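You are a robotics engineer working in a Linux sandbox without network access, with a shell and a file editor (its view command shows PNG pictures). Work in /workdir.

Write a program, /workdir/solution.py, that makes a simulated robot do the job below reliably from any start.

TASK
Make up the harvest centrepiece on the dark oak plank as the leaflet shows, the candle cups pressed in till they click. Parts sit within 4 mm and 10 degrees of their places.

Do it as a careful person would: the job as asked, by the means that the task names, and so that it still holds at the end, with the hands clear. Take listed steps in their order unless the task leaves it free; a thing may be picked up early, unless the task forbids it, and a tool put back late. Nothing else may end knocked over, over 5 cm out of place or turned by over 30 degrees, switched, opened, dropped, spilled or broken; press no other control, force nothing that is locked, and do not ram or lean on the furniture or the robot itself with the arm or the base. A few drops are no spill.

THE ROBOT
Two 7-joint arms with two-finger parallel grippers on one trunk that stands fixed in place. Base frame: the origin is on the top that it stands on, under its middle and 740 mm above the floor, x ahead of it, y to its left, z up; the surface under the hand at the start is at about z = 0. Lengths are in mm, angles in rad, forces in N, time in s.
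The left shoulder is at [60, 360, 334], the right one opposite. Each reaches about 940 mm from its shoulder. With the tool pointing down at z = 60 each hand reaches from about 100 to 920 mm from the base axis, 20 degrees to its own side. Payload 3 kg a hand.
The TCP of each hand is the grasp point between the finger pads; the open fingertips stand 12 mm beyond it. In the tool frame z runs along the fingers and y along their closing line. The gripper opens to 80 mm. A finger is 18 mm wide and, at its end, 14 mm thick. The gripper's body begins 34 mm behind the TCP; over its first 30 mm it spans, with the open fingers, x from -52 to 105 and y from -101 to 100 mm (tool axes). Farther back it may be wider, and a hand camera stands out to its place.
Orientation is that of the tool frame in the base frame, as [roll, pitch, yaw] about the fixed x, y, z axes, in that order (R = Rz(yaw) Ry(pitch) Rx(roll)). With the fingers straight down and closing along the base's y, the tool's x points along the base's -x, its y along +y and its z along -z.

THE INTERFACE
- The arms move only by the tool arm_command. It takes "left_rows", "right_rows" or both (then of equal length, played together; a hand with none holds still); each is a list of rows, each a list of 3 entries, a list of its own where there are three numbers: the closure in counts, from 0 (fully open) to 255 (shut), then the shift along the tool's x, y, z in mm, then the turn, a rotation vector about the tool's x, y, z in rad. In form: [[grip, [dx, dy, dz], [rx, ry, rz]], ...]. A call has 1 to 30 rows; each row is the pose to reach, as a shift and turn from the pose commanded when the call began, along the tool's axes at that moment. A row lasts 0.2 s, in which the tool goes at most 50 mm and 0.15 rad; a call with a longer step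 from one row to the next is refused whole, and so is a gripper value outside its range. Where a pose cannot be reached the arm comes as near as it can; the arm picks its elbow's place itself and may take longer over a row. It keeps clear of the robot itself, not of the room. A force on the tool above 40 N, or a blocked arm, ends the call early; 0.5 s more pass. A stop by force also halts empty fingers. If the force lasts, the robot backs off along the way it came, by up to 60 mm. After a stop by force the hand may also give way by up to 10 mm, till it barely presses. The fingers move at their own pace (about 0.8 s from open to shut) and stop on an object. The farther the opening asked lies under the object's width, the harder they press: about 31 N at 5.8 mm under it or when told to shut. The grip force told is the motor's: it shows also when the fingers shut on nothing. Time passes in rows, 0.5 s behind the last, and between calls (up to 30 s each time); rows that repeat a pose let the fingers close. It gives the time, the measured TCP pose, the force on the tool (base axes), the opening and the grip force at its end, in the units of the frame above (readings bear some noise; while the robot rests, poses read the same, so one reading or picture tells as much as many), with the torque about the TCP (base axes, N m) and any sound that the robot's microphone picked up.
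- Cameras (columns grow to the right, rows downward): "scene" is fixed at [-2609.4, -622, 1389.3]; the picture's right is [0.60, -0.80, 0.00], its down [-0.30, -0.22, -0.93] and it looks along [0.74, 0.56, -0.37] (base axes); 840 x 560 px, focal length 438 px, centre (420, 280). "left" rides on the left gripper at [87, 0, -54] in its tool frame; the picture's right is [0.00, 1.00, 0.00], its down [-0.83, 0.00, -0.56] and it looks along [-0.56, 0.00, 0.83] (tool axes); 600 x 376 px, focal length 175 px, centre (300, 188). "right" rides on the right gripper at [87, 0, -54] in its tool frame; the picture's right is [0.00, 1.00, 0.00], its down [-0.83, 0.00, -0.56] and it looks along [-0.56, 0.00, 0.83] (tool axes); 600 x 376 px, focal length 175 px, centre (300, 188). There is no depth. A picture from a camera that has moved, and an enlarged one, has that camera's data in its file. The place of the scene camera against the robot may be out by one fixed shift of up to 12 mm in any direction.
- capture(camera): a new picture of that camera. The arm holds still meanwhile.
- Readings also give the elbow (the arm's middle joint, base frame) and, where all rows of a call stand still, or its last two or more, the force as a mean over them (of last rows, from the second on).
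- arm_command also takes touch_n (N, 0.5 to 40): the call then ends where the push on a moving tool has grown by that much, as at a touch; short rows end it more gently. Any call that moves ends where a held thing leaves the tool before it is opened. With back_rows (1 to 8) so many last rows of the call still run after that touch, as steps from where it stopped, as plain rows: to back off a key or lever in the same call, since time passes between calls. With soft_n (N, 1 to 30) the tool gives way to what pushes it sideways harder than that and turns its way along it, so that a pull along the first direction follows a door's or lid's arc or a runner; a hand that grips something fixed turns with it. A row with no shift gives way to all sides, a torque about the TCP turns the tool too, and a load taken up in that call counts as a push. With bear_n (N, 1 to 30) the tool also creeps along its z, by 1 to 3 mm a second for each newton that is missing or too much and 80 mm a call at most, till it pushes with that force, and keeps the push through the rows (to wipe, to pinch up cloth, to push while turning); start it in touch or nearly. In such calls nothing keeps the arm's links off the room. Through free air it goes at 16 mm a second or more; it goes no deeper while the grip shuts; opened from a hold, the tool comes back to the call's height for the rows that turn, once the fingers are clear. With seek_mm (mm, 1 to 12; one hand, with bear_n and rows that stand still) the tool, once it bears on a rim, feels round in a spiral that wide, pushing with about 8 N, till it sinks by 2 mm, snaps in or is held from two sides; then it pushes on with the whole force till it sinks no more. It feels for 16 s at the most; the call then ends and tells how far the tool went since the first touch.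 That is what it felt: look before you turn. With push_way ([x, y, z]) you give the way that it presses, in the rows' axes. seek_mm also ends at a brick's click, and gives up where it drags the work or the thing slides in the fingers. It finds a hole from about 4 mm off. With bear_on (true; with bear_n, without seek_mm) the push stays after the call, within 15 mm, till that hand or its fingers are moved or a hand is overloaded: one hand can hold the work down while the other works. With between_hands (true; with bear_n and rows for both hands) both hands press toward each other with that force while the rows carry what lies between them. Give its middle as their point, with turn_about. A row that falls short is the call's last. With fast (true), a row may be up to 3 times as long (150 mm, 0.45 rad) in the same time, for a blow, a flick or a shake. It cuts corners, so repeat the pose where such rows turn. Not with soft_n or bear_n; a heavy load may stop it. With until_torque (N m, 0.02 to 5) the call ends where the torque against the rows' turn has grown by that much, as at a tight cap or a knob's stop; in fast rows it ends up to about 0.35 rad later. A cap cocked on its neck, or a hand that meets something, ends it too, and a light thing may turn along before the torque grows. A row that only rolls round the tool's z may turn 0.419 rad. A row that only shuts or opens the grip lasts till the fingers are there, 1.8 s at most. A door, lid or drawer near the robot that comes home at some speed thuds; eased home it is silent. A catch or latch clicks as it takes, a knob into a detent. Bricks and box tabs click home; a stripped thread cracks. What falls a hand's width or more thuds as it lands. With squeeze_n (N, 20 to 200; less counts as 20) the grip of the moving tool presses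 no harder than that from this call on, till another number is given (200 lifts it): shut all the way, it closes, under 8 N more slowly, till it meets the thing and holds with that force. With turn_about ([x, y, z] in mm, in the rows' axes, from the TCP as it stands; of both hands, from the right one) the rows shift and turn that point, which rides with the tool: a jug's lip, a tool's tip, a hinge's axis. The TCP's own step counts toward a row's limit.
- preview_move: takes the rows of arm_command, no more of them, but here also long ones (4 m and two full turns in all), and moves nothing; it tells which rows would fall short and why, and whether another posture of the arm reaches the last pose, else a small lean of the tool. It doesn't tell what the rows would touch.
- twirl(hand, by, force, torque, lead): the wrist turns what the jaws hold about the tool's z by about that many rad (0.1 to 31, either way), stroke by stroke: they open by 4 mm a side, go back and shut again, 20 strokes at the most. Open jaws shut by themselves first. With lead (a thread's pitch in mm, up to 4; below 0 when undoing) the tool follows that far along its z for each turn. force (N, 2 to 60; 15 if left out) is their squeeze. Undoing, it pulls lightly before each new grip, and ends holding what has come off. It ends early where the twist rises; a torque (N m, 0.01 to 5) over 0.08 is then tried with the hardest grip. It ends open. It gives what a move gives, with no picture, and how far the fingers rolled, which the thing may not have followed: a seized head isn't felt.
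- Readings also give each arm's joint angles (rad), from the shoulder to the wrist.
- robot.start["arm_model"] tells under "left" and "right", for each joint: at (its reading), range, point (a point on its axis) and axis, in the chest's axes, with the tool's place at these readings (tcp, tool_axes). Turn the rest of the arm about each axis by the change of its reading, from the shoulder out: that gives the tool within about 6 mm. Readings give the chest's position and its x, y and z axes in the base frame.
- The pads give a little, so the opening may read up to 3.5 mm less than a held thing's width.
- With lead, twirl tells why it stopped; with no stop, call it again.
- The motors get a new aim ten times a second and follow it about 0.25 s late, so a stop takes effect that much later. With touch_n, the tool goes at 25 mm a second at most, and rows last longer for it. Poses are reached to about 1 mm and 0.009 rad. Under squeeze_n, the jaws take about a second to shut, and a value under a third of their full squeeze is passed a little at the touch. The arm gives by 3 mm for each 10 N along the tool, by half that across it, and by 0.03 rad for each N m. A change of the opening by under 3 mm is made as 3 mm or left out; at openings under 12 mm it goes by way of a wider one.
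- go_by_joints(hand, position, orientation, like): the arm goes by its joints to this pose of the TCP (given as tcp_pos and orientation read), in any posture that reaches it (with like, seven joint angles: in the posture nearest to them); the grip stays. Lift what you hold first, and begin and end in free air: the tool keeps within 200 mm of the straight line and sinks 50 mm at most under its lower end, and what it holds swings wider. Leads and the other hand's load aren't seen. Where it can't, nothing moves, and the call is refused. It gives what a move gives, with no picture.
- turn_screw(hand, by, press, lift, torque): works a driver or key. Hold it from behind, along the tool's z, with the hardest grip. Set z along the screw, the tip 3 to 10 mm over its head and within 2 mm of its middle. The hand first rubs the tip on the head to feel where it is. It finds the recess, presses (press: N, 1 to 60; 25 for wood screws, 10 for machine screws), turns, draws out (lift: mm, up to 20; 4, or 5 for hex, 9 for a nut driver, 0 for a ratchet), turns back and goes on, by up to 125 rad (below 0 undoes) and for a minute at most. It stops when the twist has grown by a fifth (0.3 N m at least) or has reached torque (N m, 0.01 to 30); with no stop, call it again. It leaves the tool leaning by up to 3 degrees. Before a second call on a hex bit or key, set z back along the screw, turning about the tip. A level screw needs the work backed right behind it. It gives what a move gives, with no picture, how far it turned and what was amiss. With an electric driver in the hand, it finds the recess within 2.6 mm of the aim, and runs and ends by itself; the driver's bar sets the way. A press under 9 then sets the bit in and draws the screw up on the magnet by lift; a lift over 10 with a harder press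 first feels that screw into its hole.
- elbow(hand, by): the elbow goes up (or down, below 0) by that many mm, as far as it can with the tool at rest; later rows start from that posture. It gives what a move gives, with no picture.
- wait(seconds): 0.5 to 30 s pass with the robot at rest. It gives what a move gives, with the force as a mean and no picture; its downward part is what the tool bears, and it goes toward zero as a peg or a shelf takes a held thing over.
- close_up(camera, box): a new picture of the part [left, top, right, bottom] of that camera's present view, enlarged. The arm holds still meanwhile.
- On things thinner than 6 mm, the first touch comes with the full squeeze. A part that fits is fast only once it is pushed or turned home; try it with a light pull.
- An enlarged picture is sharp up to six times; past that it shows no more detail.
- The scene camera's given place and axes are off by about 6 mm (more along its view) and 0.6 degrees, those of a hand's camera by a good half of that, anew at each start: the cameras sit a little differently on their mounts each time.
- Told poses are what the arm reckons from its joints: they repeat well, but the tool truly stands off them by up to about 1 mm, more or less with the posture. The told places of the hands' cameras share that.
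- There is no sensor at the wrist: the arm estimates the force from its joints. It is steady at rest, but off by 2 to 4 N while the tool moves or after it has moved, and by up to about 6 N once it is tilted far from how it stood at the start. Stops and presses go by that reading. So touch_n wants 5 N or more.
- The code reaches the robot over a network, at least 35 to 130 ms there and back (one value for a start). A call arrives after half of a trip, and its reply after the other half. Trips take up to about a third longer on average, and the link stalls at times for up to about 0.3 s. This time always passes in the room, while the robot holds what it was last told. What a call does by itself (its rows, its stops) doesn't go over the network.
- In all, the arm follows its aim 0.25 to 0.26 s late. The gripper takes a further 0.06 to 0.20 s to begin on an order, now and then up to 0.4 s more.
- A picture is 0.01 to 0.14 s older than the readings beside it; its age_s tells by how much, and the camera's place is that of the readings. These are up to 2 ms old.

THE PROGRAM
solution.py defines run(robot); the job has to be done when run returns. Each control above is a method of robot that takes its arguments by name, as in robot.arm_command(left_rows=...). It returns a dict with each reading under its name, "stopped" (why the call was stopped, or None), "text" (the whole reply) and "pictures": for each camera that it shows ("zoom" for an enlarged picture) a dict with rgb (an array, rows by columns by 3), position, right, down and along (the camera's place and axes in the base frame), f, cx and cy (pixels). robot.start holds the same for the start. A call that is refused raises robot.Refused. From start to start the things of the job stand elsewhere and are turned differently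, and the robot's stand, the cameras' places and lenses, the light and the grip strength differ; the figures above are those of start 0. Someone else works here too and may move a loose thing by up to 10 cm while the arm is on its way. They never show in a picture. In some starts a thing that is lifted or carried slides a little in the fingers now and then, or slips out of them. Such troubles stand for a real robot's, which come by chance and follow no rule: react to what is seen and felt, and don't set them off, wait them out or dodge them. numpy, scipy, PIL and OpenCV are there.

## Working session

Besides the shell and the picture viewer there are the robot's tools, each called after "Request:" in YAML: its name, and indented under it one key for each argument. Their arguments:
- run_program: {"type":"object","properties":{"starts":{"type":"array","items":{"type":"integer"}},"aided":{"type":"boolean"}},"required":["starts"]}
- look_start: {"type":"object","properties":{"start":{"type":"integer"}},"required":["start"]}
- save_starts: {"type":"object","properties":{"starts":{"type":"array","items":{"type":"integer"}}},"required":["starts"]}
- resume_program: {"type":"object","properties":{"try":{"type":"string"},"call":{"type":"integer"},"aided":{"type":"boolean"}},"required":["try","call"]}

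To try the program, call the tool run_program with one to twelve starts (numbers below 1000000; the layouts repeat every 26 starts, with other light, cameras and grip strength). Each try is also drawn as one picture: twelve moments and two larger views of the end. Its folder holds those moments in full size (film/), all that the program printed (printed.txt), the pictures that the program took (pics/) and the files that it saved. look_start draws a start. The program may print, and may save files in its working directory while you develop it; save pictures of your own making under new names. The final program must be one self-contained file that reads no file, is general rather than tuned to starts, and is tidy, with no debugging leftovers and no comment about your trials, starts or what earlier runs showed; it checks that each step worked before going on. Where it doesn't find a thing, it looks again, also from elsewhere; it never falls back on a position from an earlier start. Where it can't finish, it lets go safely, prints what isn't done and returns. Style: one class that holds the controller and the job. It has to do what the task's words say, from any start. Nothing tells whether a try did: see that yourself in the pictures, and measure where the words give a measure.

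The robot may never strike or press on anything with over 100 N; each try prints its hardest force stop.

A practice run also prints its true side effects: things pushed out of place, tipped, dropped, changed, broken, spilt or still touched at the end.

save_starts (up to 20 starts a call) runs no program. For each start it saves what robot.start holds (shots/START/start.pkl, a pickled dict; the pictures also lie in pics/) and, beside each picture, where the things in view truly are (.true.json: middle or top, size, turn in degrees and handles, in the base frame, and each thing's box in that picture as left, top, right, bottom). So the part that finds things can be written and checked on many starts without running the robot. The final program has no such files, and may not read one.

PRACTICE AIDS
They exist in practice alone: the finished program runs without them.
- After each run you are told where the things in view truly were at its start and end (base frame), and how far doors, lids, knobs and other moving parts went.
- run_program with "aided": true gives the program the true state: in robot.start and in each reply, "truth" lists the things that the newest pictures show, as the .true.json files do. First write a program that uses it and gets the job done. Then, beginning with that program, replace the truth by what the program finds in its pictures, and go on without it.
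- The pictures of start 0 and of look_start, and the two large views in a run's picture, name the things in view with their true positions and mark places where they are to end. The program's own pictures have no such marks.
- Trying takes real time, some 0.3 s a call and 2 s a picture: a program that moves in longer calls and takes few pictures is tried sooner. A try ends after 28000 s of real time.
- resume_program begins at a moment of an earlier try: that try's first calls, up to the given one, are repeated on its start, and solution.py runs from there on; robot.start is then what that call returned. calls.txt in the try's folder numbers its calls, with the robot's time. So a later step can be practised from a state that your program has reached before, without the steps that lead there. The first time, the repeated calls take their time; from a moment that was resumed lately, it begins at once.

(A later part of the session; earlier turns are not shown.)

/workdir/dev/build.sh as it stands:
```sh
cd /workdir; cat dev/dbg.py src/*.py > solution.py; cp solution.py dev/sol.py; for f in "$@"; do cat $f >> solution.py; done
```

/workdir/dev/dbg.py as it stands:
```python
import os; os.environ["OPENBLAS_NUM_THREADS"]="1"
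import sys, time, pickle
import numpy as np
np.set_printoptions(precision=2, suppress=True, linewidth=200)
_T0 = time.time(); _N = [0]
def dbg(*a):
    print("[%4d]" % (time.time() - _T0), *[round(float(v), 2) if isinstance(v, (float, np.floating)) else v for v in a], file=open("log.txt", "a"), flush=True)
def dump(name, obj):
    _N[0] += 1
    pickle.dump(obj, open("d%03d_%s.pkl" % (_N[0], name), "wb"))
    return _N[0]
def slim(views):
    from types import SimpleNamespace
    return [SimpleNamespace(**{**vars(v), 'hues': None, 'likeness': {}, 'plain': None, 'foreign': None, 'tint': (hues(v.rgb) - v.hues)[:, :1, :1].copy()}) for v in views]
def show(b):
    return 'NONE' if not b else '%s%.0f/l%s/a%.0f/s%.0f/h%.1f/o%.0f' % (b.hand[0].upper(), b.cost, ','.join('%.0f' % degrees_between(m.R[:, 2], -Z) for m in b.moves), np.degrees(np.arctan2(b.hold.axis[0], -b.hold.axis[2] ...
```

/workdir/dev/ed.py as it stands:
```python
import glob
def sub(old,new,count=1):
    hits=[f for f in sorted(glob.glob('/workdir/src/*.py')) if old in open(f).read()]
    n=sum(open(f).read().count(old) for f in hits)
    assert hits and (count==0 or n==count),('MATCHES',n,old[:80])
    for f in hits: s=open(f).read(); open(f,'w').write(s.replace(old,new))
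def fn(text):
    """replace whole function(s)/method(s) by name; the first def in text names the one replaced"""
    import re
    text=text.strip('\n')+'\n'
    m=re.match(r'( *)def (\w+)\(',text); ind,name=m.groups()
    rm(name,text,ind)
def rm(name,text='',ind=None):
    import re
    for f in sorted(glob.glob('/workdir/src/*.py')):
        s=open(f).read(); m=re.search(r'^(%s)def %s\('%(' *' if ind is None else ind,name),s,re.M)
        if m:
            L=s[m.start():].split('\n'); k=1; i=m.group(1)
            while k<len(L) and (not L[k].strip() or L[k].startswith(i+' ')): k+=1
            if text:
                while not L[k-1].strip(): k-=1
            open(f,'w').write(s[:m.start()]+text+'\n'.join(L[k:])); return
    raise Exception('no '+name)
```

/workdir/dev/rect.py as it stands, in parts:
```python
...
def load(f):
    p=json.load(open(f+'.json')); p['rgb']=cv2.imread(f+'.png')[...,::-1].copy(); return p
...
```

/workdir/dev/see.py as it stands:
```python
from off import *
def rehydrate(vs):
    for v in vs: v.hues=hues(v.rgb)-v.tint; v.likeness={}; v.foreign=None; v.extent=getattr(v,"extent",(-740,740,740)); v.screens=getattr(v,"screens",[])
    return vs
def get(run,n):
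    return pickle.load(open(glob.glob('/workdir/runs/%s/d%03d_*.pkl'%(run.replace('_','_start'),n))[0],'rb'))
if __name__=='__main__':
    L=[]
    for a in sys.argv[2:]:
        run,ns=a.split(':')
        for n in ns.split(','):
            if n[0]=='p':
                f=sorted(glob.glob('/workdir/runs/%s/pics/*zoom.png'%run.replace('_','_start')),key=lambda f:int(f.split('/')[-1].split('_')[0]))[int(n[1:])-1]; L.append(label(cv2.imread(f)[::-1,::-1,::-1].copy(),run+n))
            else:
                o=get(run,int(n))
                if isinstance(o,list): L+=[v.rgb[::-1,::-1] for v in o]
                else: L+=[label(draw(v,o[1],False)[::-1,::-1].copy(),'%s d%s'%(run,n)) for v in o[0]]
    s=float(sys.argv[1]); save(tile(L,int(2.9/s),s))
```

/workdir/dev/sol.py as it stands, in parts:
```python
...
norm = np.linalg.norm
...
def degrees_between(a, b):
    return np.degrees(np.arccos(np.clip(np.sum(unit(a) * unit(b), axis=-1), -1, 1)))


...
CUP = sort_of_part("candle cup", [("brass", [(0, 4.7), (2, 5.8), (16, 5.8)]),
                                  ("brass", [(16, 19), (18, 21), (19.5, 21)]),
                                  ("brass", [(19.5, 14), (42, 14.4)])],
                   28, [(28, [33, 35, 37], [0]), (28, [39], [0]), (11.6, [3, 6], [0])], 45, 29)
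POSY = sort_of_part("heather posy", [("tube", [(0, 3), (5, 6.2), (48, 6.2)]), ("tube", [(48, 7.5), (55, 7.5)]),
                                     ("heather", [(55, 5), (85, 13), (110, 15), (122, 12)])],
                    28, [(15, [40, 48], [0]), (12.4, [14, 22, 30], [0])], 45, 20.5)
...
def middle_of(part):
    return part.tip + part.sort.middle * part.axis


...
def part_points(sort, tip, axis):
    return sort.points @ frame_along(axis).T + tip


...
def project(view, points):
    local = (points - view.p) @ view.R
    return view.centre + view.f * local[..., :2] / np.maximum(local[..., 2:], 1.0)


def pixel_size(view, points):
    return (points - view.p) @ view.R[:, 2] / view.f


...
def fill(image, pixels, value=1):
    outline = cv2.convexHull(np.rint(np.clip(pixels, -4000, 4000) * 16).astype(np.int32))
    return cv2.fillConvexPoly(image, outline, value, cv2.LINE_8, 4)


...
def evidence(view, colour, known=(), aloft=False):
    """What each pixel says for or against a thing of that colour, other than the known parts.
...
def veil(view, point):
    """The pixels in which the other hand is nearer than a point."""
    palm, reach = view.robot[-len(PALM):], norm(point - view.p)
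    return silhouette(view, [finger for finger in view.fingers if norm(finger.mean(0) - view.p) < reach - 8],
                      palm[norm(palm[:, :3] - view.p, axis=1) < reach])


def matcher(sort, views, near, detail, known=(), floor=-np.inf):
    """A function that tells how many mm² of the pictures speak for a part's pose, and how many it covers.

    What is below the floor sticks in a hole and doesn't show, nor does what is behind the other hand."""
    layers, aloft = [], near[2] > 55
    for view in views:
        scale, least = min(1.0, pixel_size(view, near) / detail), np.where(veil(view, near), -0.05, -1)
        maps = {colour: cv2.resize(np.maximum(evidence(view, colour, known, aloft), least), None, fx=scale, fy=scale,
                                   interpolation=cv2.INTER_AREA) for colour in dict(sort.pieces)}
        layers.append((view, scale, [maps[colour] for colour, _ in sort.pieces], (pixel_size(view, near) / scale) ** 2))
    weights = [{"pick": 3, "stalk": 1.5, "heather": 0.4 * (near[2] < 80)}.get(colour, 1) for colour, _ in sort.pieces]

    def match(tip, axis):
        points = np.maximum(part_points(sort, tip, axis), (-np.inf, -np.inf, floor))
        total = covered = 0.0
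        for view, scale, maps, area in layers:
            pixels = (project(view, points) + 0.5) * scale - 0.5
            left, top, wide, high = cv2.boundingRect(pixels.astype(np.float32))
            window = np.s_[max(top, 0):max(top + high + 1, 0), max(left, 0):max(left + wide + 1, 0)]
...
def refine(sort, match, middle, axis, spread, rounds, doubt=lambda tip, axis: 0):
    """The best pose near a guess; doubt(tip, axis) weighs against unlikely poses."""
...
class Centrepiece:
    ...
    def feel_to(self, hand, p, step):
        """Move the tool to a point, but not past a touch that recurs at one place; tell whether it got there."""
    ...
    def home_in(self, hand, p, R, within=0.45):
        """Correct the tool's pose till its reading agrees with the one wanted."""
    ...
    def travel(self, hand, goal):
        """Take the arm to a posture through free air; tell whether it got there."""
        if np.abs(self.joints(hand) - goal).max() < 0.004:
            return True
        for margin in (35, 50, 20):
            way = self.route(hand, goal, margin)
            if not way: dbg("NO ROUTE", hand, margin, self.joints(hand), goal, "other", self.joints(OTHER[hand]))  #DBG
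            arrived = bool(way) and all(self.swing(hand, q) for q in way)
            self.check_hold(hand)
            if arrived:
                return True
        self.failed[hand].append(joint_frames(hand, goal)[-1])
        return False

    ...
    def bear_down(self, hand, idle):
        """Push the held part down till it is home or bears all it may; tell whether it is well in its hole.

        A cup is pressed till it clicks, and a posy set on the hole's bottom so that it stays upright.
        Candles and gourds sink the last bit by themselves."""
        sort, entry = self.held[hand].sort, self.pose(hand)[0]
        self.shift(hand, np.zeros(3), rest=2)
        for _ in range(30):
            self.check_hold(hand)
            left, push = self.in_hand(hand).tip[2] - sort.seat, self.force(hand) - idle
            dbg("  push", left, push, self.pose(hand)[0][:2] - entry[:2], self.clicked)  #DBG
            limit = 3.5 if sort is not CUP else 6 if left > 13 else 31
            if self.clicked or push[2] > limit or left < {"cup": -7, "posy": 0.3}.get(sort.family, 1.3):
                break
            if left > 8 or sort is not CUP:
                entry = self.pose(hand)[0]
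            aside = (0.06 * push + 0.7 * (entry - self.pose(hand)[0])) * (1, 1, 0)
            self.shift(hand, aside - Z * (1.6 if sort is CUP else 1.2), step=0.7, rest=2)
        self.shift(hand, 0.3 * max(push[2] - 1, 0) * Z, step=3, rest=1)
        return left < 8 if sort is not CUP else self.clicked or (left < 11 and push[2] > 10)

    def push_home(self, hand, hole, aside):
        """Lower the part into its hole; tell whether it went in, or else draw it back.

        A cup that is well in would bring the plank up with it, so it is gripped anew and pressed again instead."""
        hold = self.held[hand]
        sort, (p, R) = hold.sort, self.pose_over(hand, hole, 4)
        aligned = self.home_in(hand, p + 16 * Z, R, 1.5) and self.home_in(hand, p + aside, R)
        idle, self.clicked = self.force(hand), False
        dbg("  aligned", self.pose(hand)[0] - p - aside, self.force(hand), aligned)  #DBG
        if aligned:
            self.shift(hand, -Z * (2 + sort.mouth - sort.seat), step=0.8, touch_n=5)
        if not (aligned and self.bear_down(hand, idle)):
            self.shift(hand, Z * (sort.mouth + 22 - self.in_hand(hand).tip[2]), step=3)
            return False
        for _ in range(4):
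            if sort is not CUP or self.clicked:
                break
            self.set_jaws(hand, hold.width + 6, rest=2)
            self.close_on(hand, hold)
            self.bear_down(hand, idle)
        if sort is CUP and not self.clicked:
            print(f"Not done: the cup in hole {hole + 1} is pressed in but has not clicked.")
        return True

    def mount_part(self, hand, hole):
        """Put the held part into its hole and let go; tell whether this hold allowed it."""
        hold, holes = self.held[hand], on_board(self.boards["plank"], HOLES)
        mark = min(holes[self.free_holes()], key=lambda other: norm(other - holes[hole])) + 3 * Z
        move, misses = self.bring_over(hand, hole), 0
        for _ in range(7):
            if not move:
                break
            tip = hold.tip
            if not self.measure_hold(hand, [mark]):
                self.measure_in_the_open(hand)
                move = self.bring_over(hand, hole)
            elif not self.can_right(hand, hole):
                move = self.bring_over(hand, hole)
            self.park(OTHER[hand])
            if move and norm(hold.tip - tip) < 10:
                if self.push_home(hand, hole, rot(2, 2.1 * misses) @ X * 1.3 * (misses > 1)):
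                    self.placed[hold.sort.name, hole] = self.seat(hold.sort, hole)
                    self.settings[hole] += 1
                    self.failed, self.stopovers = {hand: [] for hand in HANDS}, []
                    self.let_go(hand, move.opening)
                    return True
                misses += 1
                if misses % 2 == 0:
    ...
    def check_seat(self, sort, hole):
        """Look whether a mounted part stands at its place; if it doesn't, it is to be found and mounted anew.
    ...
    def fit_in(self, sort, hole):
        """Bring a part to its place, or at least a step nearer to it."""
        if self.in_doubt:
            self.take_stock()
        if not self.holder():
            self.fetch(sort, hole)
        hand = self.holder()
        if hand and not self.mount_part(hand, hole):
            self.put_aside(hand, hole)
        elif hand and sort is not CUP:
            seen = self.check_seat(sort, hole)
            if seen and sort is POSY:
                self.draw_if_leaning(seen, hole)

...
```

View /workdir/v/b.png

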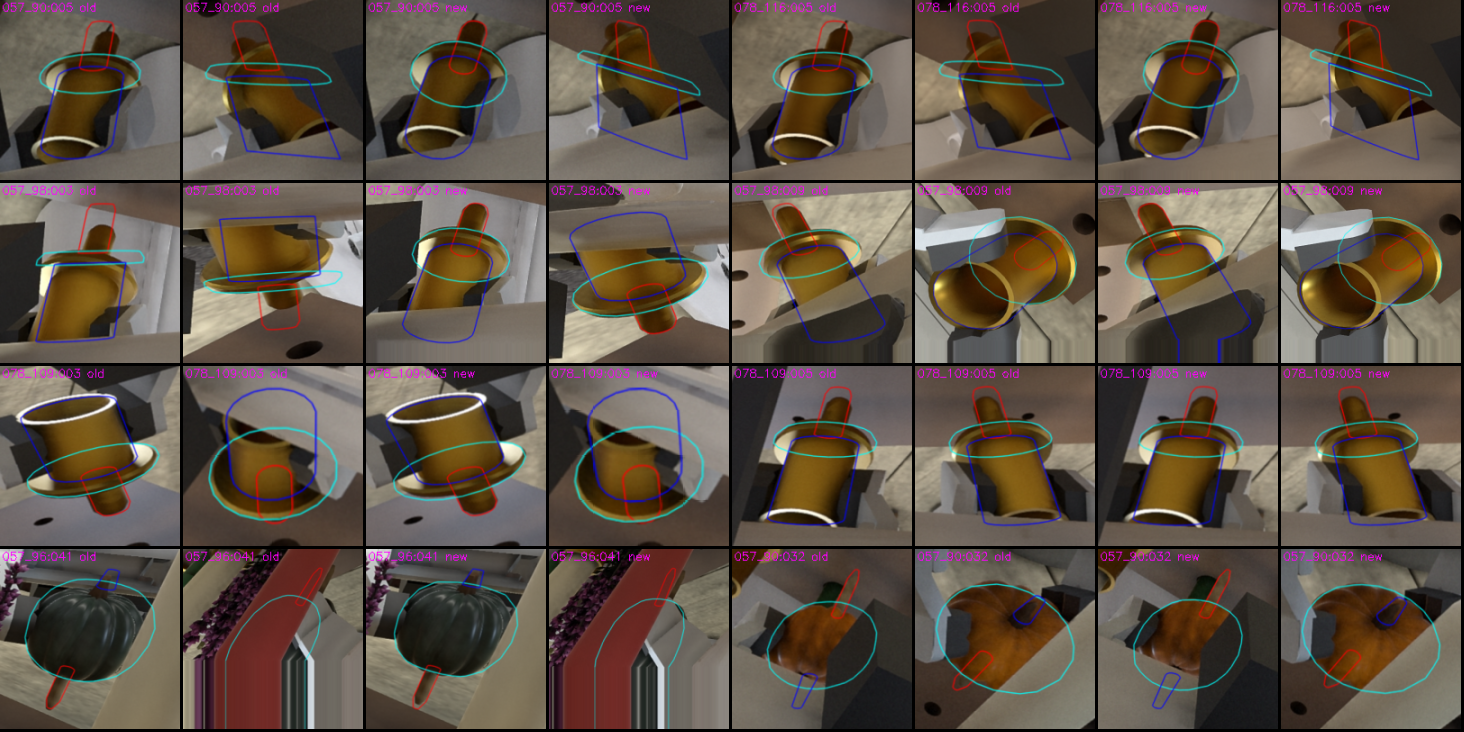

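```bash
cd /workdir/dev && cat > t_cup10.py <<'EOF'
from see import *
import sol
from multiprocessing import Pool
def mk(sort, views, near, detail, neg):
    layers=[]
    for view in views:
        scale, least = min(1.0, pixel_size(view, near) / detail), np.where(veil(view, near), -0.05, -1)
        e=evidence(view,'brass',(),True)
        maps=[cv2.resize(np.where(e<0,np.maximum(np.maximum(e*k,-cap),least*cap),e),None,fx=scale,fy=scale,interpolation=cv2.INTER_AREA) for k,cap in neg]
        layers.append((view, scale, maps, (pixel_size(view, near) / scale) ** 2))
    def match(tip, axis):
        points = part_points(sort, tip, axis)
        total = covered = 0.0
        for view, scale, maps, area in layers:
            pixels = (project(view, points) + 0.5) * scale - 0.5
            left, top, wide, high = cv2.boundingRect(pixels.astype(np.float32))
            window = np.s_[max(top, 0):max(top + high + 1, 0), max(left, 0):max(left + wide + 1, 0)]
            label = np.zeros(maps[0][window].shape, np.uint8)
            if not label.size: continue
            pixels -= max(left, 0), max(top, 0)
            for k in range(len(maps))[::1 if axis @ (view.p - near) > 0 else -1]:
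                fill(label, pixels[sort.spans[k]], k + 1)
            for k, image in enumerate(maps):
                inside = image[window][label == k + 1]
                total += area * inside.sum(); covered += area * inside.size
        return total / len(views), covered / len(views)
    return match
V={'now':[(1,1)]*3,'stem3':[(3,3),(1,1),(1,1)],'stem5':[(5,5),(1,1),(1,1)],'stem3fl.5':[(3,3),(.5,.5),(1,1)],'stem4all.5':[(4,4),(.5,.5),(.5,.5)]}
def one(r):
    vs,f=pickle.load(open(r[0],'rb')); rehydrate(vs); s=CUP
    f=SimpleNamespace(sort=CUP,tip=r[4],axis=r[5]); mid=middle_of(f); t0=mid-28*Z
    doubt=lambda tip,axis: 0.3*norm(tip-t0)+0.3*degrees_between(axis,Z)
    out=[]
    for neg in V.values():
        m=mk(s,vs,mid,0.9,neg)
        g=max((refine(s,m,mid,Z,sp,10,doubt) for sp in (2,6)),key=lambda g:g.score)
        g=refine(s,mk(s,vs,mid,0.25,neg),middle_of(g),g.axis,0.8,14,doubt)
        out.append((*(g.tip-f.tip),degrees_between(g.axis,Z)))
    return out
if __name__=='__main__':
    R=[r for r in pickle.load(open('/tmp/veil.pkl','rb')) if r[1]=='candle cup' and degrees_between(r[5],Z)<30]
    O=np.array(Pool(2).map(one,R))
    k=[i for i,r in enumerate(R) if '109/d005' in r[0]][0]
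    for j,n in enumerate(V):
        print(n,'tilt',np.percentile(O[:,j,3],[50,90,97,100]).round(1),'move',np.percentile(norm(O[:,j,:2],axis=1),[50,90,97,100]).round(1),'109:',O[k,j].round(1))
EOF
time python3 t_cup10.py
```

```text
now tilt [1.  2.2 3.  6.9] move [0.1 0.3 0.4 3.1] 109: [-2.3  2.1  0.3  6.9]
stem3 tilt [1.2 2.1 2.7 2.9] move [0.3 0.6 0.8 6.6] 109: [-3.9  5.4  1.8  0.9]
stem5 tilt [1.2 2.3 3.  3.1] move [0.3 0.8 1.  6.4] 109: [-3.9  5.1  2.1  1.2]
stem3fl.5 tilt [1.5 2.4 3.  3.4] move [0.3 0.6 0.9 6.8] 109: [-4.   5.5  1.8  1.2]
stem4all.5 tilt [1.3 2.3 2.9 3. ] move [0.4 0.8 1.  6.1] 109: [-3.5  5.   2.5  1.8]
real	0m51.053s
user	1m31.179s
sys	0m1.576s
```

```bash
cd /workdir && cat > /tmp/e.py <<'EOF'
import sys; sys.path.insert(0,'/workdir/dev')
from ed import *
sub('''        layers.append((view, scale, [maps[colour] for colour, _ in sort.pieces], (pixel_size(view, near) / scale) ** 2))
''','''        maps = [maps[colour] for colour, _ in sort.pieces]
        if sort is CUP and aloft:
            maps[0] = np.minimum(maps[0], 4 * maps[0])  # the small stem's outline counts for more
        layers.append((view, scale, maps, (pixel_size(view, near) / scale) ** 2))
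''')
sub('''            limit = 3.5 if sort is not CUP else 6 if left > 13 else 31
''','''            limit = 3.5 if sort is not CUP else 6 if left > 13 else 12 if left > 9.5 else 31
''')
sub('''self.clicked or (left < 11 and push[2] > 10)''','''self.clicked or (left <= 9.5 and push[2] > 10)''')
sub('''        aligned = self.home_in(hand, p + 16 * Z, R, 1.5) and self.home_in(hand, p + aside, R)
''','''        aligned = (self.home_in(hand, p + 16 * Z, R, 1.5) and self.feel_to(hand, p + aside + Z, 2)
                   and self.home_in(hand, p + aside, R))
''')
sub('''        if sort is CUP and not self.clicked:
            print(f"Not done: the cup in hole {hole + 1} is pressed in but has not clicked.")
        return True
''','''        return True
''')
sub('''        elif hand and sort is not CUP:
            seen = self.check_seat(sort, hole)
            if seen and sort is POSY:
''','''        elif hand and not (sort is CUP and self.clicked):
            seen = self.check_seat(sort, hole)
            if sort is CUP:
                print(f"Not done: the cup in hole {hole + 1} is pressed in but has not clicked.")
            elif seen and sort is POSY:
''')
sub('''            tip = hold.tip
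''','''            tip, axis = hold.tip, hold.axis
''')
sub('''if move and norm(hold.tip - tip) < 10:''','''if move and norm(hold.tip - tip) < 10 and degrees_between(hold.axis, axis) < 8:''')
EOF
python3 /tmp/e.py && sh dev/build.sh && sed -n 75,260p src/50_look.py
```

```text
                                     if part is not without and (middle_of(part) - target)[:2] @ ways[k, :2] > 0]
        return views

    def look_with_either(self, points, border, count, heights, without=None):
        """As look_around, with the hand that reaches better and if need be with the other too."""
        views = []
        for hand in sorted(HANDS, key=lambda hand: abs(norm((points.mean(0) - shoulder(hand))[:2]) - 400)):
            if len(views) < count and self.park(OTHER[hand]):
                views = self.look_around(hand, points, border, count, heights, without, views)
        return views

    # ------------------------------------------------------------ finding the things

    def survey(self):
        """Pictures of the whole bench from above; each camera's first one shows mostly its bare top."""
        views = []
        for hand in HANDS:
            self.park(OTHER[hand])
            aside = self.random.uniform(-40, 40, 3) * (1, 1, 0) * (hand in self.tint)
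            for x, y, pitch in ((290, 110, -20), (430, 220, -20), (430, 380, 0), (430, 520, -20), (290, 580, -20)):
                R = tool_axes(0, pitch)
                posture = self.best_posture(hand, (x, SIDE[hand] * y, 480) + aside - R @ CAMERA_AT, R)
                if posture and self.travel(hand, posture.q):
                    views.append(self.picture(hand))
        if len(views) < 7:
            raise Setback("the cameras cannot be brought over the bench")
        return views

    def free_holes(self):
        return [k for k in range(len(HOLES)) if not any(hole == k for _, hole in self.placed)]

    def move_plank(self, place):
        """Note a new place of the plank, and with it of what is mounted on it."""
        if "plank" in self.boards:
            old = self.boards["plank"]
            R = rot(2, place[2] - old[2])
            p = on_board(place, (0, 0, 0)) - R @ on_board(old, (0, 0, 0))
            self.placed = {key: moved(part, p, R) for key, part in self.placed.items()}
        self.boards["plank"] = np.array(place)

    def sight_holes(self, views, reach):
        holes = on_board(self.boards["plank"], HOLES)
        sightings = [(view, k, find_hole(view, holes[k], HOLE_RADII[k], reach))
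                     for view in views for k in self.free_holes()]
        return [sighting for sighting in sightings if sighting[2] is not None]

    def calibrate(self):
        """Find how the cameras sit on the hands, from the plank's holes seen from all sides."""
        views, holes = [], on_board(self.boards["plank"], HOLES)
        for hand in HANDS:
            self.park(OTHER[hand])
            side = SIDE[hand]
            for yaw, eye in ((80 * side, (60, -130 * side, 270)), (0, (-20, 0, 300)),
                             (-80 * side, (60, 130 * side, 270)), (-150 * side, (170, 40 * side, 270))):
                posture = self.camera_posture(hand, holes.mean(0), holes.mean(0) + eye, (yaw - 20, yaw, yaw + 20))
                if posture and self.travel(hand, posture.q):
                    views.append(self.picture_of(hand, holes, 20))
        sightings = self.sight_holes(views, 18)
        if min(sum(view.hand == hand for view, _, _ in sightings) for hand in HANDS) < 12:
            raise Setback("the plank's holes are not to be seen")

        def misses(x):
            for view in views:
                remount(view, x[3:9] if view.hand == "left" else x[9:])
            return np.concatenate([hole_misses(sightings, x[:3]), x[3:] * np.tile(np.repeat((0.08, 50), 3), 2)])

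        fit = least_squares(misses, np.concatenate([self.boards["plank"], np.zeros(12)]), loss="soft_l1", x_scale="jac")
        dbg("calib", len(views), len(sightings), fit.fun.std(), fit.x[:3], fit.x[3:6], fit.x[9:12])  #DBG
        self.move_plank(fit.x[:3])
        self.mount = {"left": fit.x[3:9], "right": fit.x[9:]}

    def anchor(self, views, reach=7):
        """Make the plank's place and these pictures agree on its holes; tell whether any were seen."""
        sightings, old = self.sight_holes(views, reach), self.boards["plank"]
        eyes = [view.p for view in views]

        def misses(x):
            for view, eye, error in zip(views, eyes, x[3:].reshape(-1, 3)):
                view.p = eye + error
            return np.concatenate([hole_misses(sightings, old + x[:3]), x[:3] * (0.2, 0.2, 30), 0.3 * x[3:]])

        if sightings:
            fit = least_squares(misses, np.zeros(3 + 3 * len(views)), loss="soft_l1", x_scale="jac")
            misses(fit.x)
            self.move_plank(old + fit.x[:3])
            dbg("  anchor", [(v.n, [k for w, k, _ in sightings if w is v]) for v in views], fit.x[:2], np.degrees(fit.x[2]), fit.x[3:], "max", abs(fit.fun).max())  #DBG
        else: dbg("  anchor NONE", [v.n for v in views])  #DBG
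        return bool(sightings)

    def find_boards(self, views, xs, ys):
        plank = find_board(views, "plank", xs, ys, [])
        if plank is None:
            raise Setback("the plank is not to be seen")
        if self.placed:
            self.move_plank(max(half_turns(plank), key=lambda place: np.cos(place[2] - self.boards["plank"][2])))
        else:
            self.move_plank(max(half_turns(plank), key=lambda place: hole_darkness(views, place)))
        taken, blocks = [board_solid("plank", plank)], []
        for _ in range(2):
            block = find_board(views, "candle block", xs, ys, taken)
            if block is None:
                raise Setback("a block is not to be seen")
            taken.append(board_solid("gourd block", block))
            blocks += half_turns(block)
        if "candle block" in self.boards:
            sockets = on_board(self.boards["candle block"], CANDLE_SOCKETS)
            candles = min(blocks, key=lambda place: norm(on_board(place, CANDLE_SOCKETS) - sockets))
        else:
            candles = max(blocks, key=lambda place: candle_redness(views, place))
        gourds = max(blocks, key=lambda place: norm(place[:2] - candles[:2]))
        self.boards.update({"candle block": candles, "gourd block": fit_board(views, "gourd block", gourds)})
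        self.leaflet = find_leaflet(views)
        for view in views:
            self.inform(view)

    def wanted(self, sort):
        """How many parts of a sort have yet to be found."""
        return (sum(needed is sort for step in STEPS for needed, _ in step)
                - sum(part.sort is sort for part in self.parts() + list(self.held.values()) if part))

    def candidates(self, sort, views, xs, ys):
        """Poses at which one more part of a sort may be, the likeliest first."""
        for home, socket in zip((TALL, SHORT, SHORT), on_board(self.boards["candle block"], CANDLE_SOCKETS)):
            if home is sort and all(norm(other.tip - socket) > 10 for other in self.loose):
                part = upright(sort, socket)
                part.fit = 0.15 + agreement(part, showing(views, middle_of(part)), socket_level(part))
                yield part
        for near in spot(sort, views, xs, ys, self.parts()):
            yield find_pose(sort, showing(views, near), near, 1.5, self.parts())

    def find_parts(self, views, xs, ys):
        """Note the loose parts; a place where a close look has found nothing is the last choice."""
        self.loose = []
        for sort in (SHORT, POSY, GOURDS[1], GOURDS[3], CUP, GOURDS[2], GOURDS[0], TALL):
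            for _ in range(self.wanted(sort)):
                found = []
                for part in self.candidates(sort, views, xs, ys):
                    part.trust = part.fit - 0.3 * sum(other is sort and norm(place - middle_of(part)) < 20
                                                      for other, place in self.vain_looks)
                    dbg("  spot", sort.name, middle_of(part), "tilt", degrees_between(part.axis, Z), "fit", part.fit, part.trust)  #DBG
                    found += [part] * bool(part.fit > 0.1)
                    if part.trust > 0.25:
                        break
                self.loose += sorted(found, key=lambda part: -part.trust)[:1]

    def take_stock(self):
        """Look over the whole bench and note where everything is."""
        views = self.survey()
        dbg("stock", dump("survey", slim(views)))  #DBG
        right, left, depth = self.extent = bench_extent(views)
        dbg("extent", self.extent)  #DBG
        xs, ys = np.arange(-20.0, depth - 30, 4), np.arange(right, left, 4)
        self.find_boards(views, xs, ys)
        if not self.mount["left"].any():
            self.loose = [upright(TALL, socket) for socket in on_board(self.boards["candle block"], CANDLE_SOCKETS)]
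            self.calibrate()
            self.find_boards([self.inform(view) for view in views], xs, ys)
        self.anchor(views)
        self.find_parts(views, xs, ys)
        self.in_doubt = False

    def alike(self, part):
        return [other for other in self.parts() if other.sort is part.sort and other is not part]

    def examine(self, part):
        """Take a close look at how a loose part lies."""
        sort, near = part.sort, middle_of(part)
        standing = socket_level(part) > 0
        points = part.tip + np.outer(np.linspace(0.3 if standing else 0.1, 0.9, 5), part.axis * sort.length)
        views = self.look_with_either(points, 45, 3, (52, 68), part)
        if len(views) < 2:
            raise Setback(f"no camera gets a look at the {sort.name}")
        if standing:
            match = matcher(sort, views, near, 0.4, self.alike(part), socket_level(part))
            found = refine(sort, match, near, Z, 2, 14,
                           lambda tip, axis: 100 * abs(tip[2] - part.tip[2]) + 3 * degrees_between(axis, Z))
        else:
            found = find_pose(sort, views, near, known=self.alike(part))
        dbg("examine", sort.name, middle_of(found), middle_of(found) - near, "tilt", degrees_between(found.axis, Z), "fit", found.fit, dump("examine", (slim(views), found)))  #DBG
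        if found.fit < (0.25 if norm(middle_of(found) - near) < 25 else 0.6):
            self.vain_looks.append((sort, near))
            raise Setback(f"the {sort.name} is not where it was")
        part.tip, part.axis = found.tip, found.axis
```

```bash
cd /workdir && sh dev/build.sh && wc -l solution.py src/*.py && python3 -c "import ast;ast.parse(open('solution.py').read())" && ls runs | tail -15
```

```text
  1982 solution.py
   243 src/10_geometry.py
   118 src/20_things.py
   145 src/25_camera.py
   128 src/30_vision.py
   159 src/32_parts.py
   138 src/35_grasp.py
   244 src/40_motion.py
   258 src/50_look.py
   533 src/60_job.py
  3948 total
076_start96
077_start66
078_start104
078_start105
078_start106
078_start107
078_start108
078_start109
078_start110
078_start111
078_start114
078_start115
078_start116
078_start122
079_start109
```

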